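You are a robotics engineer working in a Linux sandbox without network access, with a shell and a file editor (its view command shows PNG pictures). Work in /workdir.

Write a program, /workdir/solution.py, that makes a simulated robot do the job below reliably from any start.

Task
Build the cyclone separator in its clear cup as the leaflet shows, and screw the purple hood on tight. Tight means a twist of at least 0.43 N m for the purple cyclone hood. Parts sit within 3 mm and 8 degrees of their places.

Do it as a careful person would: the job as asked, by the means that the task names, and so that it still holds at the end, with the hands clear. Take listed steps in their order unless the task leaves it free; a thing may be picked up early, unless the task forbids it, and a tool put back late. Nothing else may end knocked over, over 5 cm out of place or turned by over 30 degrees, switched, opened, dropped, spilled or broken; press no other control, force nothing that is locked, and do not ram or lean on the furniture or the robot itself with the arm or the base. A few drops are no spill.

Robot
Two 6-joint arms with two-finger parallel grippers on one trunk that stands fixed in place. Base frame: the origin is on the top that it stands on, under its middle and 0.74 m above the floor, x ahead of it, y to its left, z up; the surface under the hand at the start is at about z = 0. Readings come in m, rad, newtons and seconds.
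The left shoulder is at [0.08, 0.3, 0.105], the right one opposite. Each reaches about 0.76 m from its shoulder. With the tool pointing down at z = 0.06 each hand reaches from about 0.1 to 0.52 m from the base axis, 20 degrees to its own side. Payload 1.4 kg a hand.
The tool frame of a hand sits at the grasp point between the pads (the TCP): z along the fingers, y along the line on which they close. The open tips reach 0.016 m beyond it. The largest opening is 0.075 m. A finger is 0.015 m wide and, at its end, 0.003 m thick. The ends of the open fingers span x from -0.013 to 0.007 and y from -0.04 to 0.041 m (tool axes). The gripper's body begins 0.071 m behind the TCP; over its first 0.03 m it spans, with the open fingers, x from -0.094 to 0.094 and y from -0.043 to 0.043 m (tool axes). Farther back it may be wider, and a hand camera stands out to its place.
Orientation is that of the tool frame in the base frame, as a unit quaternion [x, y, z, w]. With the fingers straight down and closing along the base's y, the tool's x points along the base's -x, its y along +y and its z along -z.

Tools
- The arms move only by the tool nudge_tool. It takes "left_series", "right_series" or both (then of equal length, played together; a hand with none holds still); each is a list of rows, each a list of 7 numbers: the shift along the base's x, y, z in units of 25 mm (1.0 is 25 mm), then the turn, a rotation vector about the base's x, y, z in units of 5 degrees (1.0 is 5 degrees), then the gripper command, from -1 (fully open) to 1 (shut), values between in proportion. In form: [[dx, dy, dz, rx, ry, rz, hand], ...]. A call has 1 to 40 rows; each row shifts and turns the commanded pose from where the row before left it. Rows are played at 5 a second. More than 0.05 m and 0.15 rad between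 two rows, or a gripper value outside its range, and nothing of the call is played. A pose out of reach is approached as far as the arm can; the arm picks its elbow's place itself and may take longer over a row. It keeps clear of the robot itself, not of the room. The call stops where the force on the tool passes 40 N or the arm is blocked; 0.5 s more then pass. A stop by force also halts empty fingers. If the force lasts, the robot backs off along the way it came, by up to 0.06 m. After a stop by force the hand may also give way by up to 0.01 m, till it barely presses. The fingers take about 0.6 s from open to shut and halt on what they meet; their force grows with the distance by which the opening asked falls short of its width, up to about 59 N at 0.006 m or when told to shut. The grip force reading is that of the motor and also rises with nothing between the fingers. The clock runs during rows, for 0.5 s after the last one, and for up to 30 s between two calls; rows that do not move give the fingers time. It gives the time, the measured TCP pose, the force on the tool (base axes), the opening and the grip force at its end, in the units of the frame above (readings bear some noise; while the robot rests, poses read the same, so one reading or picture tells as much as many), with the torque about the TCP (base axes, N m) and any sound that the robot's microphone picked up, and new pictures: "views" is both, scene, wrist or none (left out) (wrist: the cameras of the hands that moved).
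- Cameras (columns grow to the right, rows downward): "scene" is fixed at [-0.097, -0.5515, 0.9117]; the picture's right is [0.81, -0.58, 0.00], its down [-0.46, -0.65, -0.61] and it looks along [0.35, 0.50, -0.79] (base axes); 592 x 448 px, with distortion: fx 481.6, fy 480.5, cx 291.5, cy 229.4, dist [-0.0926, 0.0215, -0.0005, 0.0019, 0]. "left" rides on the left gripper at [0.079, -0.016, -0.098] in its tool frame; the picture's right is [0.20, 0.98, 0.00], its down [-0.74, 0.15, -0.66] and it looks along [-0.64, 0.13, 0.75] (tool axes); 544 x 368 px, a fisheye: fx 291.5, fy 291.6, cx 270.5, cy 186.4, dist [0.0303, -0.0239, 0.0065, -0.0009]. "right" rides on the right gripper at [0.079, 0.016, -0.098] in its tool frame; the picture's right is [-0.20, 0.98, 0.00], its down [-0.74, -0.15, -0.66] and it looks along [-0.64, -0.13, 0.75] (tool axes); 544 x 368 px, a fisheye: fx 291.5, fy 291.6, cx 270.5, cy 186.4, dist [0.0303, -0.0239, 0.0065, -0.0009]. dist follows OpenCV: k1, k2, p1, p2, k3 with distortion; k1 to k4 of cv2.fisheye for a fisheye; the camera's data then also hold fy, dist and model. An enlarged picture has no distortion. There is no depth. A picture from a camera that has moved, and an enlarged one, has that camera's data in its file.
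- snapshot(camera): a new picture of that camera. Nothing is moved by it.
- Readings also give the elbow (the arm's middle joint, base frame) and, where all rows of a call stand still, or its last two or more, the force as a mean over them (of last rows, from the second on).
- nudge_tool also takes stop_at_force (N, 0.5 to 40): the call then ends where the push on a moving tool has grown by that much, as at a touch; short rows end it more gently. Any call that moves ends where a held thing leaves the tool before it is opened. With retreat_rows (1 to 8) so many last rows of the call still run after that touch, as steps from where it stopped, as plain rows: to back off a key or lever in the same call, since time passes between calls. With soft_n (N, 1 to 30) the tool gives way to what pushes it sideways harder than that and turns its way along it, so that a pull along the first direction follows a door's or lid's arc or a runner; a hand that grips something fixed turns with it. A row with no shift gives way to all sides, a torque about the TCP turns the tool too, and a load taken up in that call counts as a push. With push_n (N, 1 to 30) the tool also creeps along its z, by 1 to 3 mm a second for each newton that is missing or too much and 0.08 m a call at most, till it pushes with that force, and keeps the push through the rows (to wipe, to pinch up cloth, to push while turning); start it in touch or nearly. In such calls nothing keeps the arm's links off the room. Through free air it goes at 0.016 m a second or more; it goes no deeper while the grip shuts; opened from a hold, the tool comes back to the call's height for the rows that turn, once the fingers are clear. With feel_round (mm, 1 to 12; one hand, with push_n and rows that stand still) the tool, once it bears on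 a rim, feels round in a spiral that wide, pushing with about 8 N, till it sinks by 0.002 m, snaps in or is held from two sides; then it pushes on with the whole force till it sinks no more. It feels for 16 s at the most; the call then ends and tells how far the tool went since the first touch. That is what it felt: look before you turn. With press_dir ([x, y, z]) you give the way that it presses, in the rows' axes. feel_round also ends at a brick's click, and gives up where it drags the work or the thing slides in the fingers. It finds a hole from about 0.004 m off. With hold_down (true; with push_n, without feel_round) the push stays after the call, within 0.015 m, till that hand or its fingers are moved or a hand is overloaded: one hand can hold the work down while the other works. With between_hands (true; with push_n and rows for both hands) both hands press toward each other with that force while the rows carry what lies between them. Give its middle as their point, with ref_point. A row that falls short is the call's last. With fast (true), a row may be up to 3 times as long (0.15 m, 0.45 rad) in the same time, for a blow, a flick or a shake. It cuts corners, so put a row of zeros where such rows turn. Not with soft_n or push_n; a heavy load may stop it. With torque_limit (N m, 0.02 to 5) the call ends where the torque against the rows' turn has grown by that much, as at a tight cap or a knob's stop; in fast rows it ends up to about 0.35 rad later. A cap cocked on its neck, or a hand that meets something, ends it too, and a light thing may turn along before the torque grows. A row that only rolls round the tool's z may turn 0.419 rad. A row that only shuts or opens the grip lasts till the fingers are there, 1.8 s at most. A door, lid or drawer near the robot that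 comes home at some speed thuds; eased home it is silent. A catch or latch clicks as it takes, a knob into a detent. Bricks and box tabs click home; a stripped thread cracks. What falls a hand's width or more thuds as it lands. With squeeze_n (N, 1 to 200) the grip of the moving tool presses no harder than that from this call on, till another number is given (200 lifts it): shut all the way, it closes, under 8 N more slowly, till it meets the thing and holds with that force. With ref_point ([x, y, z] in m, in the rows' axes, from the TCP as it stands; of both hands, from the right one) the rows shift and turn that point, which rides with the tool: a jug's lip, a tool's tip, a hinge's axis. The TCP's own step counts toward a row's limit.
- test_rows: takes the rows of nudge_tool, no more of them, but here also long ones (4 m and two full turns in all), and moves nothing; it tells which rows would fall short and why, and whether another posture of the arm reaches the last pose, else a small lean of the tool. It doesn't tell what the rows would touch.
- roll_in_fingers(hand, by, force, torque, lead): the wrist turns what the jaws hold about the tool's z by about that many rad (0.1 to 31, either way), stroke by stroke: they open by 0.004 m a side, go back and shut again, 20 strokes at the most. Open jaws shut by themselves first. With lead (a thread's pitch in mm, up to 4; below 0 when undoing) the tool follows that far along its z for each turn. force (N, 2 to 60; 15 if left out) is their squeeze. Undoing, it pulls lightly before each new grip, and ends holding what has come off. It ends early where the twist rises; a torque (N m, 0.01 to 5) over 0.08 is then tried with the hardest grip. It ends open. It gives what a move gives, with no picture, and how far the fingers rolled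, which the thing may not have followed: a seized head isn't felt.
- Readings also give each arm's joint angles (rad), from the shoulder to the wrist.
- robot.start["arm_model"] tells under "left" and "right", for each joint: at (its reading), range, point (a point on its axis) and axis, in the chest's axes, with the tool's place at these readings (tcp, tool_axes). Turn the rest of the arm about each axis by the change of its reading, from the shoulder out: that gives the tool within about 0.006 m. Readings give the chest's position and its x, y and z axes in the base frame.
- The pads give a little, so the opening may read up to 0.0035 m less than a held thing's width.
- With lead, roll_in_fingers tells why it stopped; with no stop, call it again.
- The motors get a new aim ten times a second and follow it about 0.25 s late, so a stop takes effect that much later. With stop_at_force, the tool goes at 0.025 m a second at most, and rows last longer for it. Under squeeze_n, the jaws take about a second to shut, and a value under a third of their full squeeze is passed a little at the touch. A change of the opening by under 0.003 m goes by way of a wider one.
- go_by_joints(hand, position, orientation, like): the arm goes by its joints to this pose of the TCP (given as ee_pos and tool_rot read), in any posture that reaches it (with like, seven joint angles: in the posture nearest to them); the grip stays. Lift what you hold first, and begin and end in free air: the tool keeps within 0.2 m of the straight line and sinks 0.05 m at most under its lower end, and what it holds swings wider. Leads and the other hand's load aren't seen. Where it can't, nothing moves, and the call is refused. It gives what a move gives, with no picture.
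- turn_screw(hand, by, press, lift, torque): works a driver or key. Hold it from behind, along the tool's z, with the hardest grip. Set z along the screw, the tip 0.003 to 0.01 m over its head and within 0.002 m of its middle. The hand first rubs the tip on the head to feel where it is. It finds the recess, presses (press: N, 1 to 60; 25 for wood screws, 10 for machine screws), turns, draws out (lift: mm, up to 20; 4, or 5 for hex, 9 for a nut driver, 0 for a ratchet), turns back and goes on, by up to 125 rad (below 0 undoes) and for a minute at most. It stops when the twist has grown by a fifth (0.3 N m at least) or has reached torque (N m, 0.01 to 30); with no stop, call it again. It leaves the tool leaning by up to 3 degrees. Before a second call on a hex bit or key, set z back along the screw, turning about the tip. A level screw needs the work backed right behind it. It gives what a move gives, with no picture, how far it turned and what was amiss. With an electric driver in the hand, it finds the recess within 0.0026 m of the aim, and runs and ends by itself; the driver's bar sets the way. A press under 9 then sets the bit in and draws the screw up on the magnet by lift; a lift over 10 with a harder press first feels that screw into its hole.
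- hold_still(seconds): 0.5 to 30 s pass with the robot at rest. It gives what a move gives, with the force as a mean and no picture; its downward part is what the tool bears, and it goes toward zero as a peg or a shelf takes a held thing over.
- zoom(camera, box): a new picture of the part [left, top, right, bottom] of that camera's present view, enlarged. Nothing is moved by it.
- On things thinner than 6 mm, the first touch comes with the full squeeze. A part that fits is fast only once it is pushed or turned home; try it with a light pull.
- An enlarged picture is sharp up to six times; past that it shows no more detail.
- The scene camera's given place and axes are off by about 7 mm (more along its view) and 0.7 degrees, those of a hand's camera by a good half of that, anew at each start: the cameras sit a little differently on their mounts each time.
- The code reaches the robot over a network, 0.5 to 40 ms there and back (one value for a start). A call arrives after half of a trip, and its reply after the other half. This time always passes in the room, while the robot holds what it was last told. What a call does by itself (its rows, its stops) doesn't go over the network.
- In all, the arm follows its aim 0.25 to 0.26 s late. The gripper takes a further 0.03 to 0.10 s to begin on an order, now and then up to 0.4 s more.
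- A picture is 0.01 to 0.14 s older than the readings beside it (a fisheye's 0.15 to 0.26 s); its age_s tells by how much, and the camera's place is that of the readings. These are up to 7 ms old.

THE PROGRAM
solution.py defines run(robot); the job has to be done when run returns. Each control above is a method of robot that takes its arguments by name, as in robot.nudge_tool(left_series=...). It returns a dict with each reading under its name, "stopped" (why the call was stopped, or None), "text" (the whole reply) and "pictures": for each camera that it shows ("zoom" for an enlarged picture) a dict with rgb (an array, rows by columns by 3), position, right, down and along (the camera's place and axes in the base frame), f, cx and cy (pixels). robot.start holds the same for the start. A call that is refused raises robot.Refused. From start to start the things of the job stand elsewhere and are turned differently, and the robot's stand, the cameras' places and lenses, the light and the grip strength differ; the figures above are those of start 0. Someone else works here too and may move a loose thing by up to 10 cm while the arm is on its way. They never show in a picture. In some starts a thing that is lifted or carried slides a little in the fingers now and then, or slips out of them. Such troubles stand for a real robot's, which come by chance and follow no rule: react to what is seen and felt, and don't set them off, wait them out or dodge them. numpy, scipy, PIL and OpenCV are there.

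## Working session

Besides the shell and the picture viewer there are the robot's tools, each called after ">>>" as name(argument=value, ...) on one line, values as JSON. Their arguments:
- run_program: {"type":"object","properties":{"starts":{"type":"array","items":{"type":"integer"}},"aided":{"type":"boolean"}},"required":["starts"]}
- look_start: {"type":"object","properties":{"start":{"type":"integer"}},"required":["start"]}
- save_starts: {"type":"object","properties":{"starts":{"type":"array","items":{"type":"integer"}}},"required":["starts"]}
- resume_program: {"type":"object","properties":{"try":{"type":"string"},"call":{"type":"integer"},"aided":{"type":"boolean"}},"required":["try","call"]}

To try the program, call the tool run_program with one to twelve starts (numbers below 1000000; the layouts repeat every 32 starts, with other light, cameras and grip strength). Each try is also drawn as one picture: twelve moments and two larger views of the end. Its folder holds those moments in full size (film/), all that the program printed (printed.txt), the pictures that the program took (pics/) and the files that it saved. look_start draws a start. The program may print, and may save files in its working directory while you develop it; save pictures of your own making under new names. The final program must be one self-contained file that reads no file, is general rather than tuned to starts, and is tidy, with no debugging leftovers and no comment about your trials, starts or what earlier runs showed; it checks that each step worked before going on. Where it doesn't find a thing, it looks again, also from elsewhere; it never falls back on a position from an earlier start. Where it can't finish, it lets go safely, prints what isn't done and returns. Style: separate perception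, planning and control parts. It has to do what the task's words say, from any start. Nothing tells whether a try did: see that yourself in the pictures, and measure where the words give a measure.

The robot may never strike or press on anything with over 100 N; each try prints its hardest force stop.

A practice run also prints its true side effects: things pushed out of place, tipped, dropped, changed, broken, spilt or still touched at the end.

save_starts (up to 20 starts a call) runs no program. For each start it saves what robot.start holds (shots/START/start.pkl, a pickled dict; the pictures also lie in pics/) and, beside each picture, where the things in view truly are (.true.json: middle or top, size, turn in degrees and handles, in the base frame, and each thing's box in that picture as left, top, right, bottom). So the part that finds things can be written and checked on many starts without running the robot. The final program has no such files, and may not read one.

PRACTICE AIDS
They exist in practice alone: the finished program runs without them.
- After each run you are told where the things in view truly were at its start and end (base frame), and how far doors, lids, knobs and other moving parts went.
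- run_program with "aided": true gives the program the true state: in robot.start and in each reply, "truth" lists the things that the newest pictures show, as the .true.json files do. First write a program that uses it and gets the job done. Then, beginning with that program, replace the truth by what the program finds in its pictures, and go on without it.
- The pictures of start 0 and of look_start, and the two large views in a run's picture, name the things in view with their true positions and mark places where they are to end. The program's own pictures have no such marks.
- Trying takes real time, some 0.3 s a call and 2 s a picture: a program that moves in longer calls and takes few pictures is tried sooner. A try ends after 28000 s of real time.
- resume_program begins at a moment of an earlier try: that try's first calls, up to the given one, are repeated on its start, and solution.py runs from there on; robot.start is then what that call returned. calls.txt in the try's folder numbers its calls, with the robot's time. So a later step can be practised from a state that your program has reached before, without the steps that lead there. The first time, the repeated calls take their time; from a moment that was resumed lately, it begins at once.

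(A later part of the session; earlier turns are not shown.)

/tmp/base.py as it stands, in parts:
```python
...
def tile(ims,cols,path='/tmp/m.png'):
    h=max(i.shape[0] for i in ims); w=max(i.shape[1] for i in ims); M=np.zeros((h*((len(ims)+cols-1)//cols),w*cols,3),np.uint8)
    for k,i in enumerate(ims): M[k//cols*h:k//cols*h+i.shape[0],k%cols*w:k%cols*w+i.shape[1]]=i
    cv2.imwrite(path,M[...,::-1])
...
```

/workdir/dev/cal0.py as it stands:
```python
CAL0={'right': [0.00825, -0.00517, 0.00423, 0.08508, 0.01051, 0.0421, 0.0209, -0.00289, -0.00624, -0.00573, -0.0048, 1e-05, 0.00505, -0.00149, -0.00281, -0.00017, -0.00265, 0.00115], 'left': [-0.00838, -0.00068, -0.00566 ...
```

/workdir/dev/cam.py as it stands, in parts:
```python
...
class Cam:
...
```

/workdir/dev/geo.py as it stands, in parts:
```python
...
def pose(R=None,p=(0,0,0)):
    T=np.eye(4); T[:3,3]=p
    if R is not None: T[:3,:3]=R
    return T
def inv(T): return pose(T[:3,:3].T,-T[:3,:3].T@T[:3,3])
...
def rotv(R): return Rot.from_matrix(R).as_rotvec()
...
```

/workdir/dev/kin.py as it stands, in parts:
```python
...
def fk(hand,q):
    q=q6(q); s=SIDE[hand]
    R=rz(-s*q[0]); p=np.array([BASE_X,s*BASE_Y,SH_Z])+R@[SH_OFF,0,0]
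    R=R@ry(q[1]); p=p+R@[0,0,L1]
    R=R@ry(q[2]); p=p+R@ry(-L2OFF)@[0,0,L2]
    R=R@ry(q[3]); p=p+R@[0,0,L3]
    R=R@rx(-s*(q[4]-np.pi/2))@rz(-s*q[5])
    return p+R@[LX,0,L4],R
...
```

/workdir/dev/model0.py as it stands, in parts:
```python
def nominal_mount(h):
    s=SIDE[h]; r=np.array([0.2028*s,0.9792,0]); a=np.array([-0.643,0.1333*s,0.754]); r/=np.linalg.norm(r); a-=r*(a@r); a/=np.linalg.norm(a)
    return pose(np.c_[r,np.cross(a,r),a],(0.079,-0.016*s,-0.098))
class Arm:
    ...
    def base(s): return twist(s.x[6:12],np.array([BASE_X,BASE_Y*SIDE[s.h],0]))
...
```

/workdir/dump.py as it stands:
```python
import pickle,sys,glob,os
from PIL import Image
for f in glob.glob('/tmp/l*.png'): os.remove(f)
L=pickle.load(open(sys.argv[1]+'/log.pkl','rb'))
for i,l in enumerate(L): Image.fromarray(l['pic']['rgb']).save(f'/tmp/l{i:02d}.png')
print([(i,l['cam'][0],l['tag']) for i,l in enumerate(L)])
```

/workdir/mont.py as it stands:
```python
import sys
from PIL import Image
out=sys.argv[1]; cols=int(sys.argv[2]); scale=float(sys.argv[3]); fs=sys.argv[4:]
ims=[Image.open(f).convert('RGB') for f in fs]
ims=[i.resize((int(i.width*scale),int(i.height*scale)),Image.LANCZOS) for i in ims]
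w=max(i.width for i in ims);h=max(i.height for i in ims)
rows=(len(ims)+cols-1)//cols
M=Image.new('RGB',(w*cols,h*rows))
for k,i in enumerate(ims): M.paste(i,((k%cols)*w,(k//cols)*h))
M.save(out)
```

```bash
cd /workdir && grep -v '^ *$' runs/020_start0/printed.txt | cut -c1-170 | tail -n +3; python3 dump.py runs/020_start0|cut -c1-800;tail -1 runs/020_start0/calls.txt
```

```text
     T shroud [0.442, 0.268, 0.025] 62.0 0 [0.0, 0.05];
  21.3 fine[1.2, 1.2, 1.0] l z 91.5 err [-0.1  0.9  1.5] [ 0.2 -0.  -0.1] F [0.0, -0.1, 0.1] M [-0.03, 0.0, 0.0] w 0.0297 0.0 
  23.1 fine[0.4] l z 47.8 err [-0.3  0.2 -2.2] [ 0.1  0.3 -0.1] F [-0.1, 0.3, 0.5] M [0.03, -0.02, 0.0] w 0.0297 0.1 
   grip 0 0.0032 59.3
  24.4 held l z 52.1 err [4.  2.8 2.1] [ 0.7 -1.   0.1] F [-0.5, 0.2, -0.2] M [0.06, -0.02, 0.01] w 0.0032 59.3 
   TRUE mesh shroud [0.449, 0.271, 0.027] 64.0 1 [0.0, 0.053]
   TRUE mesh shroud [0.443, 0.269, 0.142] 64.0 1 [0.115, 0.169]
[0.44873089 0.32322539 0.16645281]
  29.1 fine[0.8] l z 164.5 err [-0.8 -0.3 -0.5] [ 0.1  0.1 -0.2] F [1.6, -1.1, 0.4] M [0.04, 0.01, -0.05] w 0.0032 59.4 
     T shroud [0.294, 0.064, 0.14] 34.0 1 [0.114, 0.166];
  33.0 fine[1.5, 1.4, 0.3] l z 128.5 err [-0.1  0.3 -1.5] [0.2 0.  0. ] F [1.7, -1.7, 0.0] M [0.02, 0.02, 0.0] w 0.0032 58.7 
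   TRUE mesh shroud [0.292, 0.065, 0.104] 34.0 0 [0.079, 0.13]
  33.8 down l z 124.9 err [-1.2  0.3 -1.1] [ 0.3  0.1 -0.1] F [1.6, -1.2, -0.4] M [0.01, -0.04, -0.04] w 0.0032 58.5 
  34.6 down l z 120.6 err [-1.2  0.4 -1.4] [ 0.3  0.1 -0.1] F [1.6, -1.2, -0.7] M [0.06, 0.03, -0.02] w 0.0032 59.0 
  35.3 down l z 117.2 err [-1.2  0.5 -0.8] [ 0.2  0.  -0.1] F [1.3, -1.0, 0.5] M [0.04, 0.01, -0.03] w 0.0032 58.8 
  36.0 down l z 113.1 err [-1.7  0.9 -0.9] [ 0.3  0.1 -0.1] F [1.1, -0.3, 0.2] M [0.04, -0.02, 0.02] w 0.0032 59.0 
  36.8 down l z 109.8 err [-1.2 -0.2 -0.2] [ 0.1 -0.1 -0.2] F [1.9, -0.9, 0.1] M [0.02, -0.02, -0.05] w 0.0032 58.8 
  37.5 down l z 109.0 err [-1.3 -0.1  3. ] [-0.  -0.3 -0.1] F [1.0, -1.4, 2.9] M [0.1, 0.09, -0.02] w 0.0032 58.8 
  38.3 down l z 108.6 err [-1.3 -0.1  6.6] [-0.3 -0.6 -0.1] F [1.9, -1.5, 5.6] M [0.11, 0.25, -0.08] w 0.0032 59.4 
   TRUE mesh shroud [0.291, 0.065, 0.085] 34.0 1 [0.059, 0.111]
     T shroud [0.291, 0.065, 0.085] 34.0 1 [0.059, 0.111];
   grip 0.02 0.02 0.0
   TRUE mesh shroud [0.291, 0.065, 0.084] 34.0 0 [0.059, 0.109]
     T shroud [0.291, 0.065, 0.084] 34.0 0 [0.059, 0.109];
  54.7 fine[1.5, 1.1] r z 138.6 err [-0.   1.1 -1.4] [-0.1  0.4 -0.1] F [3.0, 0.2, 0.5] M [0.01, 0.03, 0.0] w 0.0598 0.0 
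  57.6 fine[1.8, 0.7] r z 100.1 err [ 0.7 -0.1  0.1] [-0.1  0.2 -0.1] F [2.1, 1.0, 0.8] M [0.0, -0.03, -0.03] w 0.0598 0.0 
   grip 0 0.04 59.2
  58.9 held r z 100.9 err [ 0.7 -0.   0.9] [-0.2  0.  -0.1] F [2.4, 0.6, 0.2] M [0.09, 0.04, -0.04] w 0.04 59.2 
   TRUE purple cyclone hood [0.489, -0.269, 0.053] -121.0 0 [0.0, 0.106]
   TRUE purple cyclone hood [0.484, -0.27, 0.106] -121.0 1 [0.051, 0.161]
[ 0.48503491 -0.26969342  0.15292922]
     T e hood [0.292, 0.062, 0.173] -68.0 1 [0.118, 0.228];
  71.8 fine[1.9, 2.1, 0.8] r z 213.3 err [ 0.8  0.1 -4.7] [-0.7  0.3 -0. ] F [-0.7, 0.4, -1.3] M [-0.01, -0.04, -0.01] w 0.04 59.1 
   TRUE purple cyclone hood [0.292, 0.065, 0.167] -25.0 1 [0.113, 0.221]
  72.6 down r z 208.6 err [-1.1 -1.2 -4.4] [-0.6  0.6  0. ] F [1.9, 3.0, 1.1] M [-0.04, -0.02, 0.03] w 0.04 59.1 
  73.3 down r z 201.9 err [-0.8 -1.5 -6.1] [-0.9  0.7 -0. ] F [0.4, 0.1, -1.0] M [-0.01, -0.04, 0.0] w 0.04 59.5 
  74.0 down r z 196.6 err [-1.1 -1.8 -6.4] [-0.9  0.7 -0. ] F [0.5, 2.7, 1.3] M [-0.03, 0.0, -0.03] w 0.04 58.4 
  74.8 down r z 191.8 err [-0.5 -1.  -6.2] [-0.8  0.7 -0. ] F [1.8, 2.1, 1.1] M [-0.02, -0.03, 0.04] w 0.04 58.9 
  75.7 down r z 188.3 err [ 0.2 -0.2 -4.7] [-0.5  0.4  0. ] F [2.3, 3.9, 0.5] M [-0.03, 0.02, 0.01] w 0.04 59.0 
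  76.5 down r z 185.5 err [ 1.4  0.2 -2.5] [-0.3  0.2 -0. ] F [0.1, 1.8, 1.4] M [0.07, -0.13, -0.05] w 0.04 59.2 
  77.2 down r z 184.9 err [ 0.2 -1.5  1.9] [ 0.2 -0.2 -0. ] F [1.8, 3.3, 3.9] M [-0.34, 0.03, -0.01] w 0.04 58.7 
  77.9 down r z 184.3 err [-0.7 -1.5  6.3] [ 0.6 -0.3  0. ] F [1.4, 2.3, 5.3] M [-0.34, 0.17, -0.02] w 0.04 58.4 
  78.7 down r z 183.6 err [-0.7 -0.8 10.6] [ 1.1 -0.3  0.1] F [2.1, 1.7, 7.7] M [-0.34, 0.37, 0.02] w 0.04 58.7 
  79.4 down r z 183.5 err [-2.  -1.5 15.5] [ 1.9 -0.6  0.2] F [1.9, 0.7, 7.4] M [-0.36, 0.38, 0.07] w 0.04 59.1 
  80.2 down r z 183.3 err [-2.1 -0.5 20.3] [ 2.7 -0.5  0. ] F [2.2, 1.6, 9.2] M [-0.37, 0.54, 0.08] w 0.04 58.8 
   TRUE purple cyclone hood [0.291, 0.065, 0.139] -26.0 0 [0.085, 0.192]
     T shroud [0.29, 0.065, 0.084] 34.0 0 [0.059, 0.11];     T e hood [0.291, 0.065, 0.139] -26.0 0 [0.085, 0.192];
  81.8 turn 90 r z 183.5 err [-0.6  2.6  8.1] [ 1.7 -0.3  0.6] F [-1.5, -1.4, 6.5] M [0.16, 0.0, 0.09] w 0.04 59.2 
  83.1 turn 80 r z 184.4 err [-0.8  2.   9.1] [ 1.8 -0.6  0.9] F [0.9, 1.8, 4.4] M [0.09, -0.09, 0.04] w 0.04 59.1 
  84.4 turn 70 r z 183.4 err [0.5 2.6 8.1] [ 1.4 -0.5  0.8] F [-1.1, -2.2, 5.1] M [0.06, -0.13, 0.13] w 0.04 58.8 
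     T shroud [0.292, 0.066, 0.085] 34.0 1 [0.059, 0.111];     T e hood [0.293, 0.067, 0.139] -55.0 1 [0.085, 0.193];
  85.8 turn 60 r z 183.6 err [0.8 2.8 8.3] [ 1.3 -0.7  1.1] F [-0.1, -0.3, 6.5] M [0.01, -0.1, 0.13] w 0.04 59.3 
  87.2 turn 50 r z 183.4 err [1.1 2.1 8.1] [ 1.1 -1.   0.8] F [0.1, 0.1, 5.6] M [0.07, -0.13, 0.09] w 0.04 58.9 
  88.5 turn 40 r z 183.1 err [0.9 1.4 7.8] [ 1.  -1.2  0.5] F [-1.6, -3.0, 1.0] M [0.05, -0.18, 0.11] w 0.04 59.4 
     T shroud [0.292, 0.066, 0.085] 33.0 1 [0.059, 0.111];     T e hood [0.294, 0.066, 0.138] -85.0 1 [0.084, 0.192];
  89.9 turn 30 r z 182.7 err [0.6 2.  7.4] [ 0.6 -1.4  0.6] F [-0.3, -2.0, 1.0] M [0.05, -0.12, 0.08] w 0.04 58.7 
  91.2 turn 20 r z 182.7 err [1.2 0.8 7.3] [ 0.5 -1.3  1. ] F [-0.6, -1.3, 2.3] M [-0.14, -0.17, 0.1] w 0.04 58.9 
  92.5 turn 10 r z 182.7 err [ 2.3 -0.3  7.4] [ 0.4 -1.3  0.8] F [-0.9, -1.9, 1.3] M [-0.06, -0.21, 0.04] w 0.04 58.9 
     T shroud [0.292, 0.065, 0.085] 33.0 1 [0.059, 0.111];     T e hood [0.294, 0.065, 0.138] -115.0 1 [0.084, 0.192];
   grip 0.065 0.0649 0.1
   grip 0 0.0401 59.4
 102.5 turn 90 r z 184.7 err [-2.   1.6  8.9] [ 1.6 -0.3  0.6] F [3.1, 2.5, 5.3] M [-0.3, 0.31, 0.08] w 0.0401 58.9 
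 103.8 turn 80 r z 183.9 err [-1.9  2.   8.1] [ 1.4 -0.2  0.9] F [0.1, 0.7, 2.8] M [0.06, -0.1, 0.13] w 0.0401 58.5 
 105.2 turn 70 r z 183.2 err [-0.9  2.1  7.5] [ 1.3 -0.5  0.9] F [0.3, -0.6, 3.3] M [0.05, -0.09, 0.06] w 0.0401 59.1 
     T shroud [0.291, 0.066, 0.084] 33.0 0 [0.059, 0.109];     T e hood [0.292, 0.066, 0.137] -144.0 0 [0.084, 0.19];
 106.5 turn 60 r z 183.2 err [-0.4  2.1  7.4] [ 1.  -0.5  0.9] F [-1.0, -0.7, 4.5] M [0.04, -0.09, 0.13] w 0.0401 59.3 
 107.9 turn 50 r z 183.0 err [-1.   2.   7.2] [ 1.  -0.6  1.1] F [-1.0, -2.1, 3.8] M [-0.02, -0.2, 0.1] w 0.0401 58.8 
 109.2 turn 40 r z 183.3 err [-0.4  1.3  7.5] [ 0.9 -0.7  1.1] F [-1.6, -2.3, 0.2] M [-0.02, -0.12, 0.06] w 0.0401 59.4 
     T shroud [0.292, 0.066, 0.084] 33.0 0 [0.059, 0.11];     T e hood [0.292, 0.066, 0.136] -174.0 0 [0.083, 0.19];
 110.6 turn 30 r z 182.3 err [-0.   1.   6.5] [ 0.7 -0.8  0.7] F [-1.1, -1.4, 0.7] M [-0.05, -0.19, 0.06] w 0.0401 58.6 
 111.9 turn 20 r z 183.0 err [-0.3  1.   7.2] [ 0.5 -1.   0.8] F [-1.3, -1.2, 1.5] M [-0.01, -0.13, 0.06] w 0.0401 58.7 
 113.3 turn 10 r z 182.0 err [0.4 0.5 6.2] [ 0.4 -1.1  1. ] F [-1.0, -2.0, 1.0] M [-0.16, -0.11, 0.09] w 0.0401 58.7 
     T shroud [0.291, 0.065, 0.084] 33.0 0 [0.059, 0.109];     T e hood [0.292, 0.065, 0.136] 156.0 0 [0.083, 0.189];
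   grip 0.065 0.0649 0.0
   grip 0 0.0402 58.8
 123.2 turn 90 r z 182.6 err [-2.4  1.1  7.5] [ 1.5 -0.1  0.4] F [0.8, 0.9, 2.2] M [-0.17, 0.18, 0.11] w 0.0402 58.4 
 124.5 turn 80 r z 182.2 err [-2.   1.5  7.1] [ 1.4 -0.2  0.6] F [2.0, 0.5, 1.0] M [0.03, 0.16, 0.07] w 0.0402 58.3 
 125.9 turn 70 r z 182.0 err [-1.   1.9  6.8] [ 1.2 -0.2  0.8] F [-1.9, -3.1, 4.1] M [0.07, -0.04, 0.09] w 0.0402 59.4 
     T shroud [0.292, 0.066, 0.084] 34.0 0 [0.059, 0.11];     T e hood [0.292, 0.066, 0.136] 127.0 0 [0.082, 0.189];
 127.2 turn 60 r z 182.8 err [-0.6  2.6  7.7] [ 1.  -0.4  0.9] F [-0.3, -0.3, 5.1] M [0.07, -0.06, 0.1] w 0.0402 58.6 
 128.6 turn 50 r z 182.1 err [-0.5  2.4  7. ] [ 0.9 -0.5  0.9] F [-0.4, -0.8, 5.0] M [0.15, -0.04, 0.08] w 0.0402 58.5 
 129.9 turn 40 r z 182.0 err [-0.3  1.7  6.9] [ 0.9 -0.6  1. ] F [-0.7, -2.1, 0.7] M [0.11, -0.11, 0.1] w 0.0402 58.4 
     T shroud [0.292, 0.066, 0.084] 33.0 0 [0.059, 0.11];     T e hood [0.293, 0.066, 0.135] 97.0 0 [0.082, 0.189];
 131.4 turn 30 r z 182.3 err [0.8 1.8 7.2] [ 0.7 -0.7  0.7] F [0.0, -0.3, 2.4] M [0.02, -0.07, 0.12] w 0.0402 58.7 
 132.7 turn 20 r z 181.0 err [-0.2  1.2  5.9] [ 0.6 -0.7  0.7] F [-1.6, -2.6, 0.5] M [0.01, -0.18, 0.11] w 0.0402 58.4 
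 134.0 turn 10 r z 181.2 err [-0.4  1.   6.1] [ 0.5 -1.   0.7] F [-1.7, -2.6, 1.0] M [0.03, -0.15, 0.06] w 0.0402 59.2 
     T shroud [0.292, 0.065, 0.084] 33.0 0 [0.059, 0.109];     T e hood [0.292, 0.065, 0.135] 67.0 0 [0.081, 0.188];
   grip 0.065 0.065 0.1
   grip 0 0.0401 58.4
 144.1 turn 90 r z 184.0 err [-3.  -0.1  8.9] [ 1.1 -0.2  0.1] F [3.3, 3.5, 5.0] M [-0.3, 0.35, 0.12] w 0.0401 59.5 
 145.6 turn 80 r z 182.5 err [-2.   0.3  7.4] [ 1.  -0.1  0.4] F [2.3, 2.2, 3.9] M [-0.24, 0.26, 0.08] w 0.0401 59.0 
 146.9 turn 70 r z 182.5 err [-1.8  0.8  7.4] [ 1.  -0.1  0.9] F [0.0, 0.1, 1.9] M [0.07, -0.09, 0.08] w 0.0401 58.8 
     T shroud [0.291, 0.065, 0.084] 33.0 0 [0.059, 0.109];     T e hood [0.292, 0.066, 0.134] 38.0 0 [0.081, 0.187];
 148.3 turn 60 r z 181.6 err [-1.7  1.1  6.5] [ 0.8 -0.1  0.6] F [0.0, -0.9, 7.3] M [0.0, -0.06, 0.11] w 0.0401 58.2 
 149.6 turn 50 r z 181.2 err [-1.4  0.7  6.1] [ 0.8 -0.2  1. ] F [1.2, 0.2, 6.2] M [0.09, -0.09, 0.12] w 0.0401 59.0 
 151.0 turn 40 r z 181.8 err [-1.7  0.6  6.7] [ 0.8 -0.4  1. ] F [-0.9, -2.4, 0.9] M [0.08, -0.08, 0.08] w 0.0401 58.6 
     T shroud [0.291, 0.065, 0.084] 33.0 0 [0.059, 0.109];     T e hood [0.292, 0.066, 0.134] 8.0 0 [0.081, 0.187];
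 152.3 turn 30 r z 181.0 err [-1.5  0.2  5.9] [ 0.7 -0.5  0.8] F [-0.8, -1.8, 1.0] M [0.01, -0.11, 0.11] w 0.0401 58.7 
 153.7 turn 20 r z 180.7 err [-2.   0.6  5.6] [ 0.7 -0.6  1.2] F [-0.1, -1.2, 1.7] M [-0.29, 0.13, 0.11] w 0.0401 58.9 
 155.0 turn 10 r z 181.5 err [-0.9  0.2  6.4] [ 0.7 -0.6  1.1] F [-1.9, -2.0, 0.0] M [-0.1, -0.13, 0.08] w 0.0401 58.9 
     T shroud [0.292, 0.065, 0.084] 33.0 0 [0.059, 0.109];     T e hood [0.292, 0.065, 0.133] -22.0 0 [0.08, 0.187];
   grip 0.065 0.0653 0.1
   grip 0 0.0402 59.0
 164.9 turn 90 r z 182.7 err [-1.7  1.1  7.9] [1.1 0.2 0.5] F [2.2, 1.1, 4.0] M [-0.26, 0.24, 0.07] w 0.0402 59.1 
 166.2 turn 80 r z 182.5 err [-0.7  1.1  7.8] [ 1.3 -0.1  0.6] F [1.0, 1.0, 4.0] M [-0.24, -0.03, 0.05] w 0.0402 58.8 
 167.6 turn 70 r z 182.2 err [-1.7  1.1  7.5] [ 1.5 -0.3  0.8] F [0.6, 2.1, 3.1] M [-0.28, 0.11, 0.1] w 0.0402 59.5 
     T shroud [0.292, 0.065, 0.084] 33.0 0 [0.059, 0.109];     T e hood [0.292, 0.065, 0.133] -51.0 0 [0.08, 0.186];
 168.9 turn 60 r z 181.6 err [-1.4  1.5  6.9] [ 1.  -0.3  0.7] F [-0.9, -2.6, 1.4] M [0.18, 0.01, 0.12] w 0.0402 58.7 
 170.3 turn 50 r z 181.3 err [-0.3  1.4  6.6] [ 0.8 -0.2  1. ] F [-1.6, -2.3, 0.8] M [0.1, -0.13, 0.07] w 0.0402 58.6 
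 171.6 turn 40 r z 180.9 err [-1.1  0.9  6.2] [ 0.9 -0.5  0.7] F [-0.5, -2.4, 0.5] M [0.1, -0.09, 0.13] w 0.0402 59.3 
     T shroud [0.292, 0.066, 0.084] 33.0 0 [0.059, 0.109];     T e hood [0.292, 0.066, 0.133] -81.0 0 [0.079, 0.186];
 173.0 turn 30 r z 180.8 err [-0.7  1.2  6.1] [ 0.6 -0.6  1. ] F [-1.6, -4.6, 1.3] M [0.13, -0.09, 0.22] w 0.0402 58.7 
 174.3 turn 20 r z 181.5 err [-0.1  1.7  6.8] [ 0.5 -0.6  2.3] F [-1.0, -3.3, 1.1] M [0.16, -0.1, 0.46] w 0.0402 58.8 
     T shroud [0.292, 0.066, 0.084] 34.0 0 [0.059, 0.11];     T e hood [0.293, 0.066, 0.133] -99.0 0 [0.079, 0.186];
 175.7 turn 10 r z 181.4 err [-0.7  1.8  6.7] [ 0.3 -0.6  3.4] F [-0.4, -2.7, 0.0] M [0.25, -0.12, 0.71] w 0.0402 59.1 
     T shroud [0.292, 0.066, 0.084] 33.0 0 [0.059, 0.11];     T e hood [0.292, 0.066, 0.132] -108.0 0 [0.079, 0.186];
[(0, 'r', 'cup'), (1, 'r', 'cup'), (2, 'r', 'cup'), (3, 'r', 'cup'), (4, 'l', 'look'), (5, 'l', 'pre shroud'), (6, 'l', 'grip shroud'), (7, 'l', 'lifted shroud'), (8, 'r', 'held'), (9, 'r', 'held'), (10, 'r', 'held'), (11, 'l', 'over shroud'), (12, 'l', 'down shroud'), (13, 'r', 'down'), (14, 'l', 'after shroud'), (15, 'r', 'rel'), (16, 'r', 'rel'), (17, 'r', 'rel'), (18, 'r', 'pre hood'), (19, 'r', 'grip hood'), (20, 'r', 'lifted hood'), (21, 'l', 'look'), (22, 'r', 'over hood'), (23, 'r', 'down hood'), (24, 'l', 'look'), (25, 'l', 'look'), (26, 'l', 'look'), (27, 'l', 'look'), (28, 'l', 'look'), (29, 'l', 'look'), (30, 'l', 'look'), (31, 'l', 'look'), (32, 'l', 'look'), (33, 'l', 'look'), (34, 'l', 'look'), (35, 'l', 'look'), (36, 'l', 'look'), (37, 'l', 'look'), (38, 'l', 'look'), (39, 
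158 175.7 s zoom
```

```bash
cd /workdir
python3 mont.py /tmp/m.png 4 0.85 /tmp/l0[0123].png /tmp/l0[89].png /tmp/l1[03567].png /tmp/l42.png
```

```text
Traceback (most recent call last):
  File "/workdir/mont.py", line 4, in <module>
    ims=[Image.open(f).convert('RGB') for f in fs]
         ~~~~~~~~~~^^^
FileNotFoundError: [Errno 2] No such file or directory: '/tmp/l42.png'
```

View /tmp/m.png

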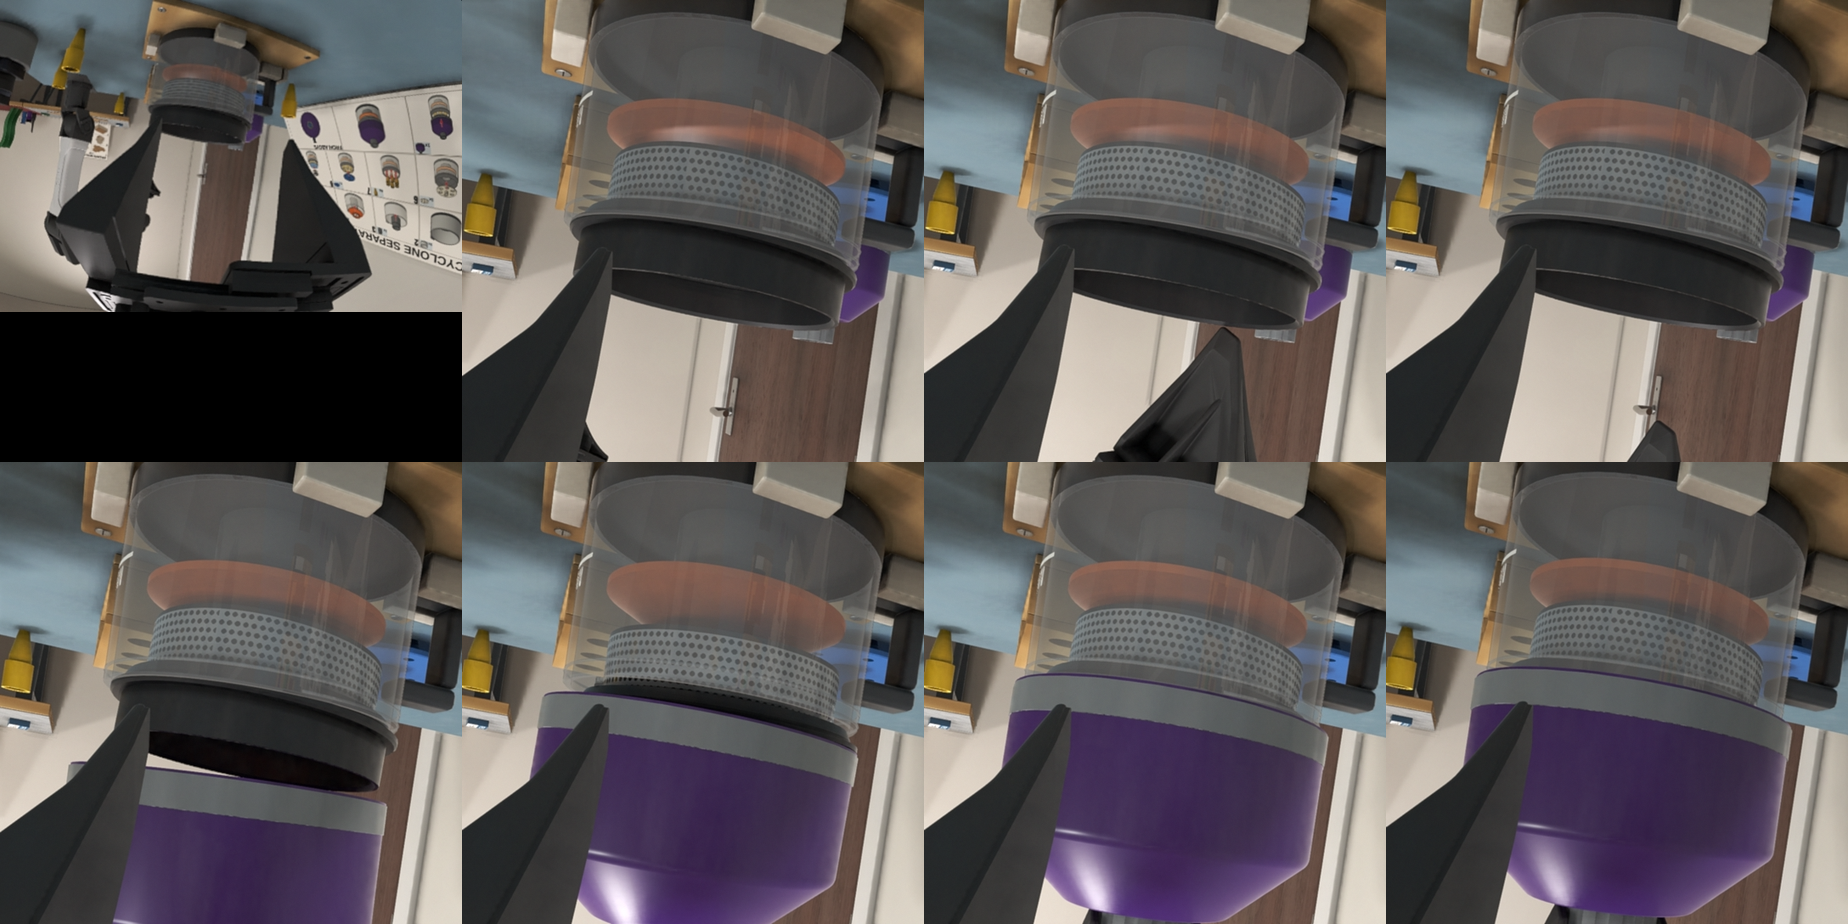

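```bash
cd /workdir && rm /tmp/m.png; python3 mont.py /tmp/m.png 3 1 /tmp/l0[123].png /tmp/l0[89].png /tmp/l1[0567].png
```

```text
(no output)
```

View /tmp/m.png

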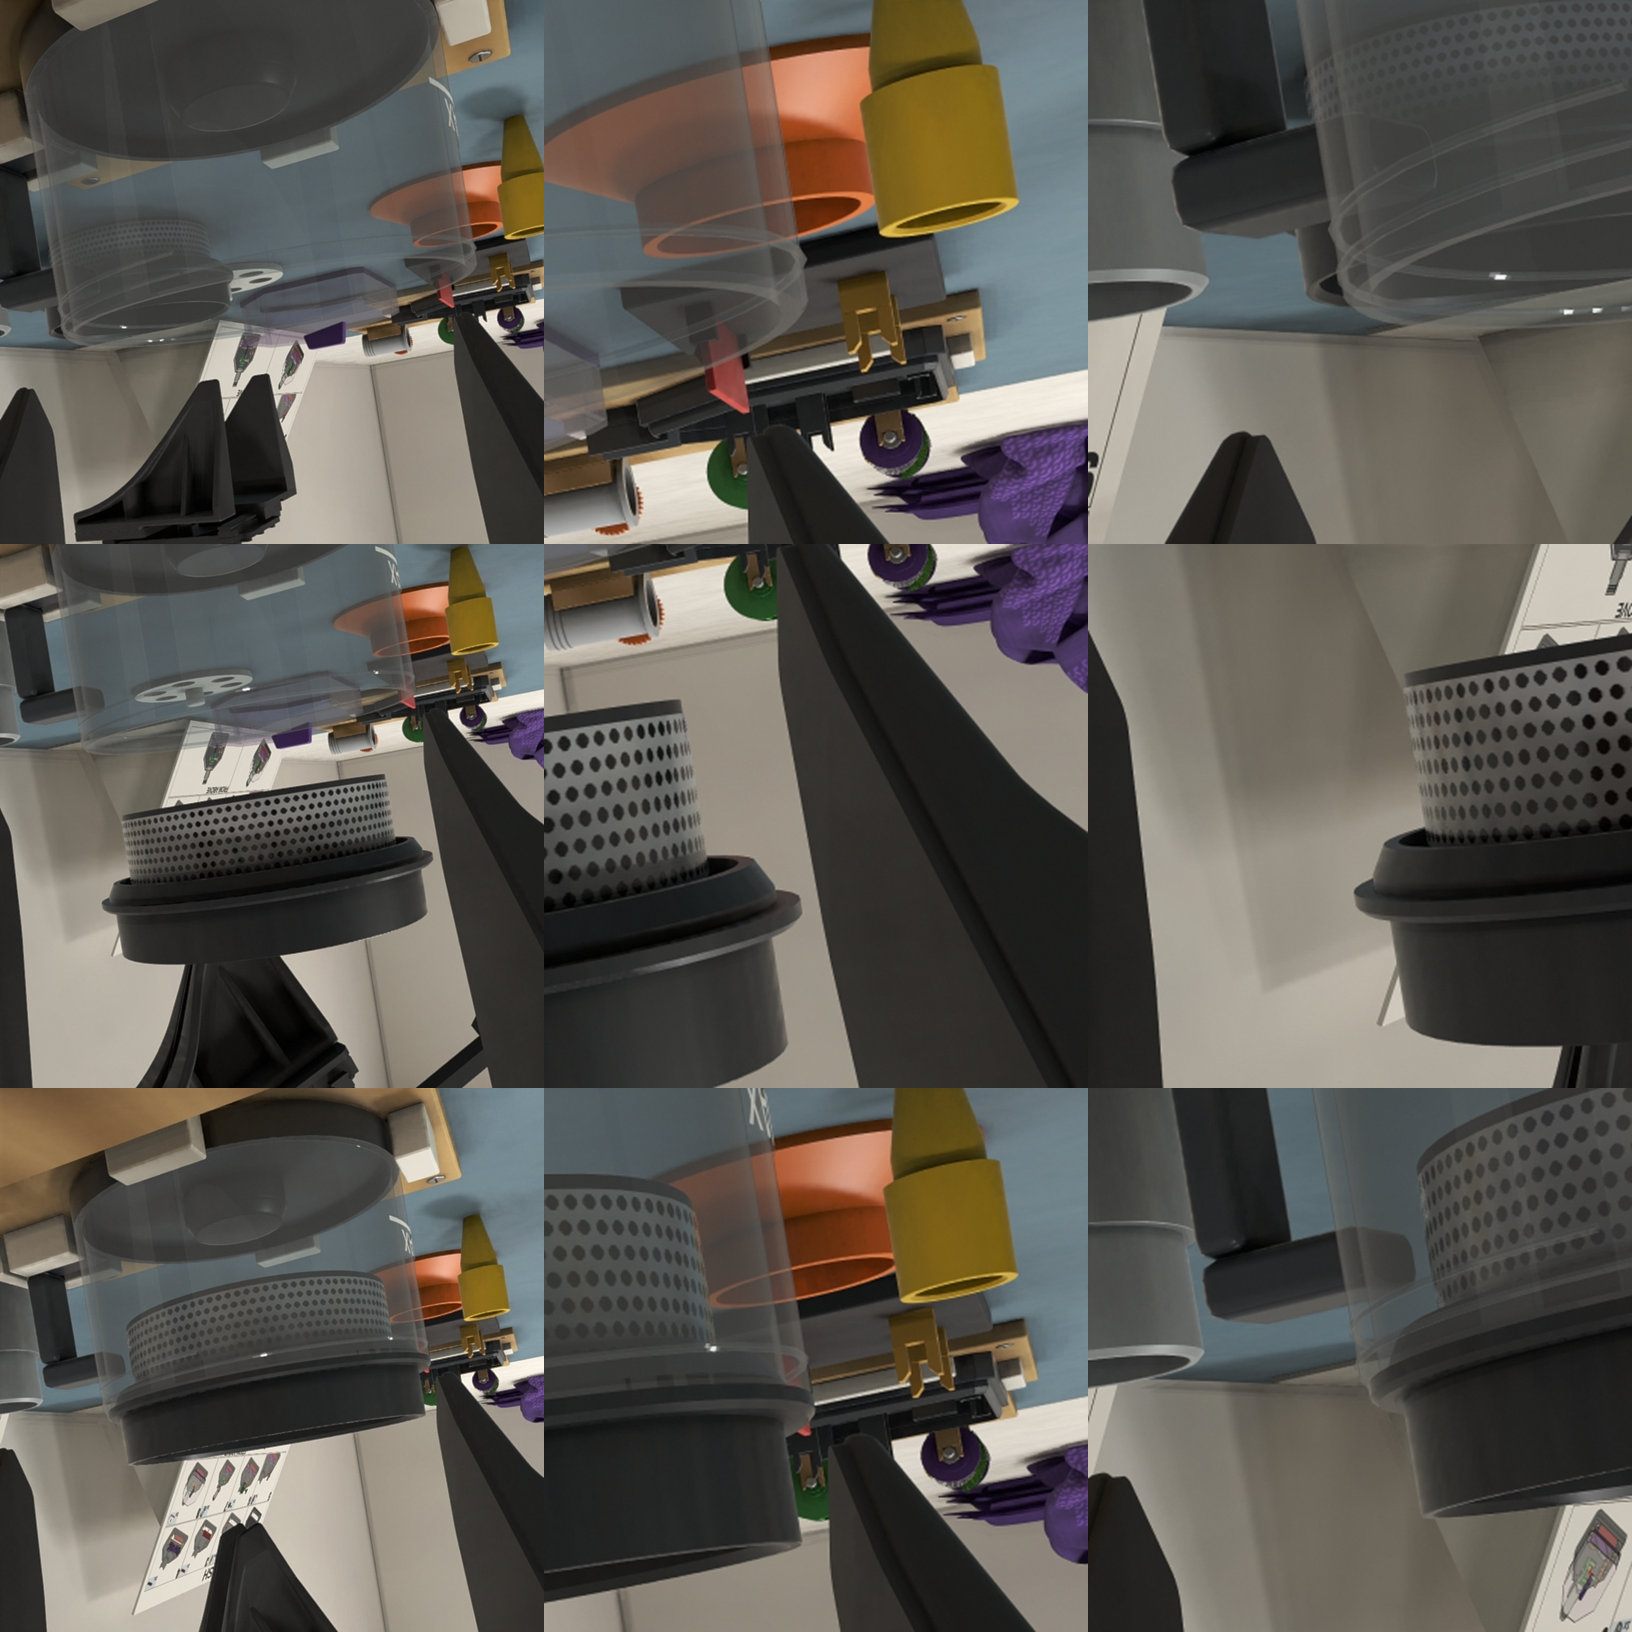

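```bash
cd /workdir
ls shots/0 shots/0/pics; python3 - <<'E'
exec(open('/tmp/base.py').read())
ims=[]
for s in range(16):
    S=pickle.load(open(f'shots/{s}/start.pkl','rb')); ims.append(S['pictures']['scene']['rgb'])
    out=[]
    for h in ('left','right'):
        p,R=fk(h,S[h+'_joint angles']); pic=S['pictures'][h]; c=Cam(pic); M=inv(pose(R,p))@pose(c.R,c.p)
        out.append([*(M[:3,3]*1000),*np.degrees(rotv(M[:3,:3]@nominal_mount(h)[:3,:3].T)),pic['f']])
    pc=S['pictures']['scene']
    print(s,np.round(out[0],1),np.round(out[1],1),np.round(pc['position'],2),pc['f'],pc['rgb'].shape[:2],S['chest position'])
tile(ims,4); im=cv2.imread('/tmp/m.png'); cv2.imwrite('/tmp/m.png',cv2.resize(im,None,fx=.82,fy=.82,interpolation=cv2.INTER_AREA))
E
```

```text
shots/0:
pics
start.pkl

shots/0/pics:
000_left.json
000_left.png
000_left.true.json
000_right.json
000_right.png
000_right.true.json
000_scene.json
000_scene.png
000_scene.true.json
0 [ 78.5 -14.9 -97.2   0.    0.   -0.1 291.5] [ 78.4  15.9 -98.2   0.1   0.1  -0.  291.5] [-0.1  -0.55  0.91] 481.6 (448, 592) [-0.0, -0.0001, 0.1051]
1 [ 79.8 -16.4 -97.6   0.1  -0.1   0.2 291.5] [ 78.8  16.5 -98.3   0.1   0.1   0.  291.5] [-0.53 -1.18  1.21] 558.4 (448, 592) [-0.0, -0.0001, 0.105]
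2 [ 79.3 -17.1 -97.4   0.   -0.2   0.  291.5] [ 78.7  16.9 -98.1   0.1   0.    0.1 291.5] [0.08 0.44 0.96] 453.0 (448, 592) [0.0001, -0.0001, 0.105]
3 [ 78.  -15.5 -97.6  -0.1  -0.1  -0.2 291.5] [ 78.7  15.9 -98.6  -0.2  -0.1  -0.1 291.5] [0.05 0.38 0.96] 454.6 (448, 592) [0.0001, -0.0, 0.105]
4 [ 79.3 -17.2 -97.8  -0.   -0.1   0.  291.5] [ 78.8  16.8 -98.6  -0.1  -0.1  -0.  291.5] [-0.17  0.57  0.9 ] 528.8 (448, 592) [0.0, 0.0001, 0.1049]
5 [ 77.8 -16.4 -97.3  -0.1  -0.1  -0.1 291.5] [ 79.2  16.3 -98.3  -0.    0.1   0.  291.5] [-0.19  0.57  0.86] 473.1 (448, 592) [0.0, 0.0001, 0.105]
6 [ 79.2 -16.7 -97.2  -0.1  -0.1   0.1 291.5] [ 78.8  16.8 -98.   -0.1  -0.    0.1 291.5] [-0.39 -0.84  1.57] 558.4 (448, 592) [-0.0001, -0.0, 0.1051]
7 [ 77.8 -15.8 -97.7  -0.   -0.    0.  291.5] [ 79.   15.9 -98.5  -0.    0.    0.1 291.5] [-0.06  0.18  1.45] 558.4 (448, 592) [0.0, 0.0, 0.1051]
8 [ 79.2 -17.1 -97.4   0.    0.   -0.1 291.5] [ 78.8  16.8 -98.2   0.    0.1   0.1 291.5] [-0.2   0.54  0.9 ] 459.2 (448, 592) [0.0, -0.0, 0.1049]
9 [ 78.2 -15.5 -97.2  -0.    0.   -0.  291.5] [ 78.6  15.9 -98.2   0.    0.1   0.  291.5] [-0.48  0.88  1.4 ] 558.4 (448, 592) [0.0001, 0.0001, 0.1049]
10 [ 78.  -17.1 -97.4   0.   -0.   -0.1 291.5] [ 79.3  16.4 -98.7  -0.1   0.    0.1 291.5] [ 0.06 -1.16  0.73] 479.9 (448, 592) [0.0, -0.0, 0.1048]
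11 [ 77.7 -16.2 -97.5   0.1  -0.    0.1 291.5] [ 78.6  15.8 -97.9   0.   -0.    0.1 291.5] [-0.14  0.57  0.88] 518.7 (448, 592) [0.0001, -0.0, 0.1052]
12 [ 78.1 -15.9 -97.8  -0.    0.1   0.1 291.5] [ 79.   16.3 -98.4  -0.1   0.2   0.1 291.5] [-0.27 -1.37  1.44] 558.4 (448, 592) [0.0002, 0.0001, 0.105]
13 [ 79.1 -17.2 -97.8   0.1   0.   -0.  291.5] [ 78.8  16.6 -98.4  -0.   -0.1   0.  291.5] [-0.03  0.29  1.02] 507.3 (448, 592) [0.0, -0.0, 0.105]
14 [ 78.  -15.8 -97.5  -0.    0.1  -0.1 291.5] [ 78.5  15.7 -98.1  -0.   -0.1  -0.  291.5] [0.03 0.16 1.19] 462.2 (448, 592) [0.0, -0.0, 0.105]
15 [ 79.6 -16.3 -97.4  -0.1  -0.    0.1 291.5] [ 76.7  16.2 -96.8  -0.   -0.1   0.  291.5] [-0.31  0.49  0.73] 451.7 (448, 592) [-0.0002, 0.0001, 0.105]
```

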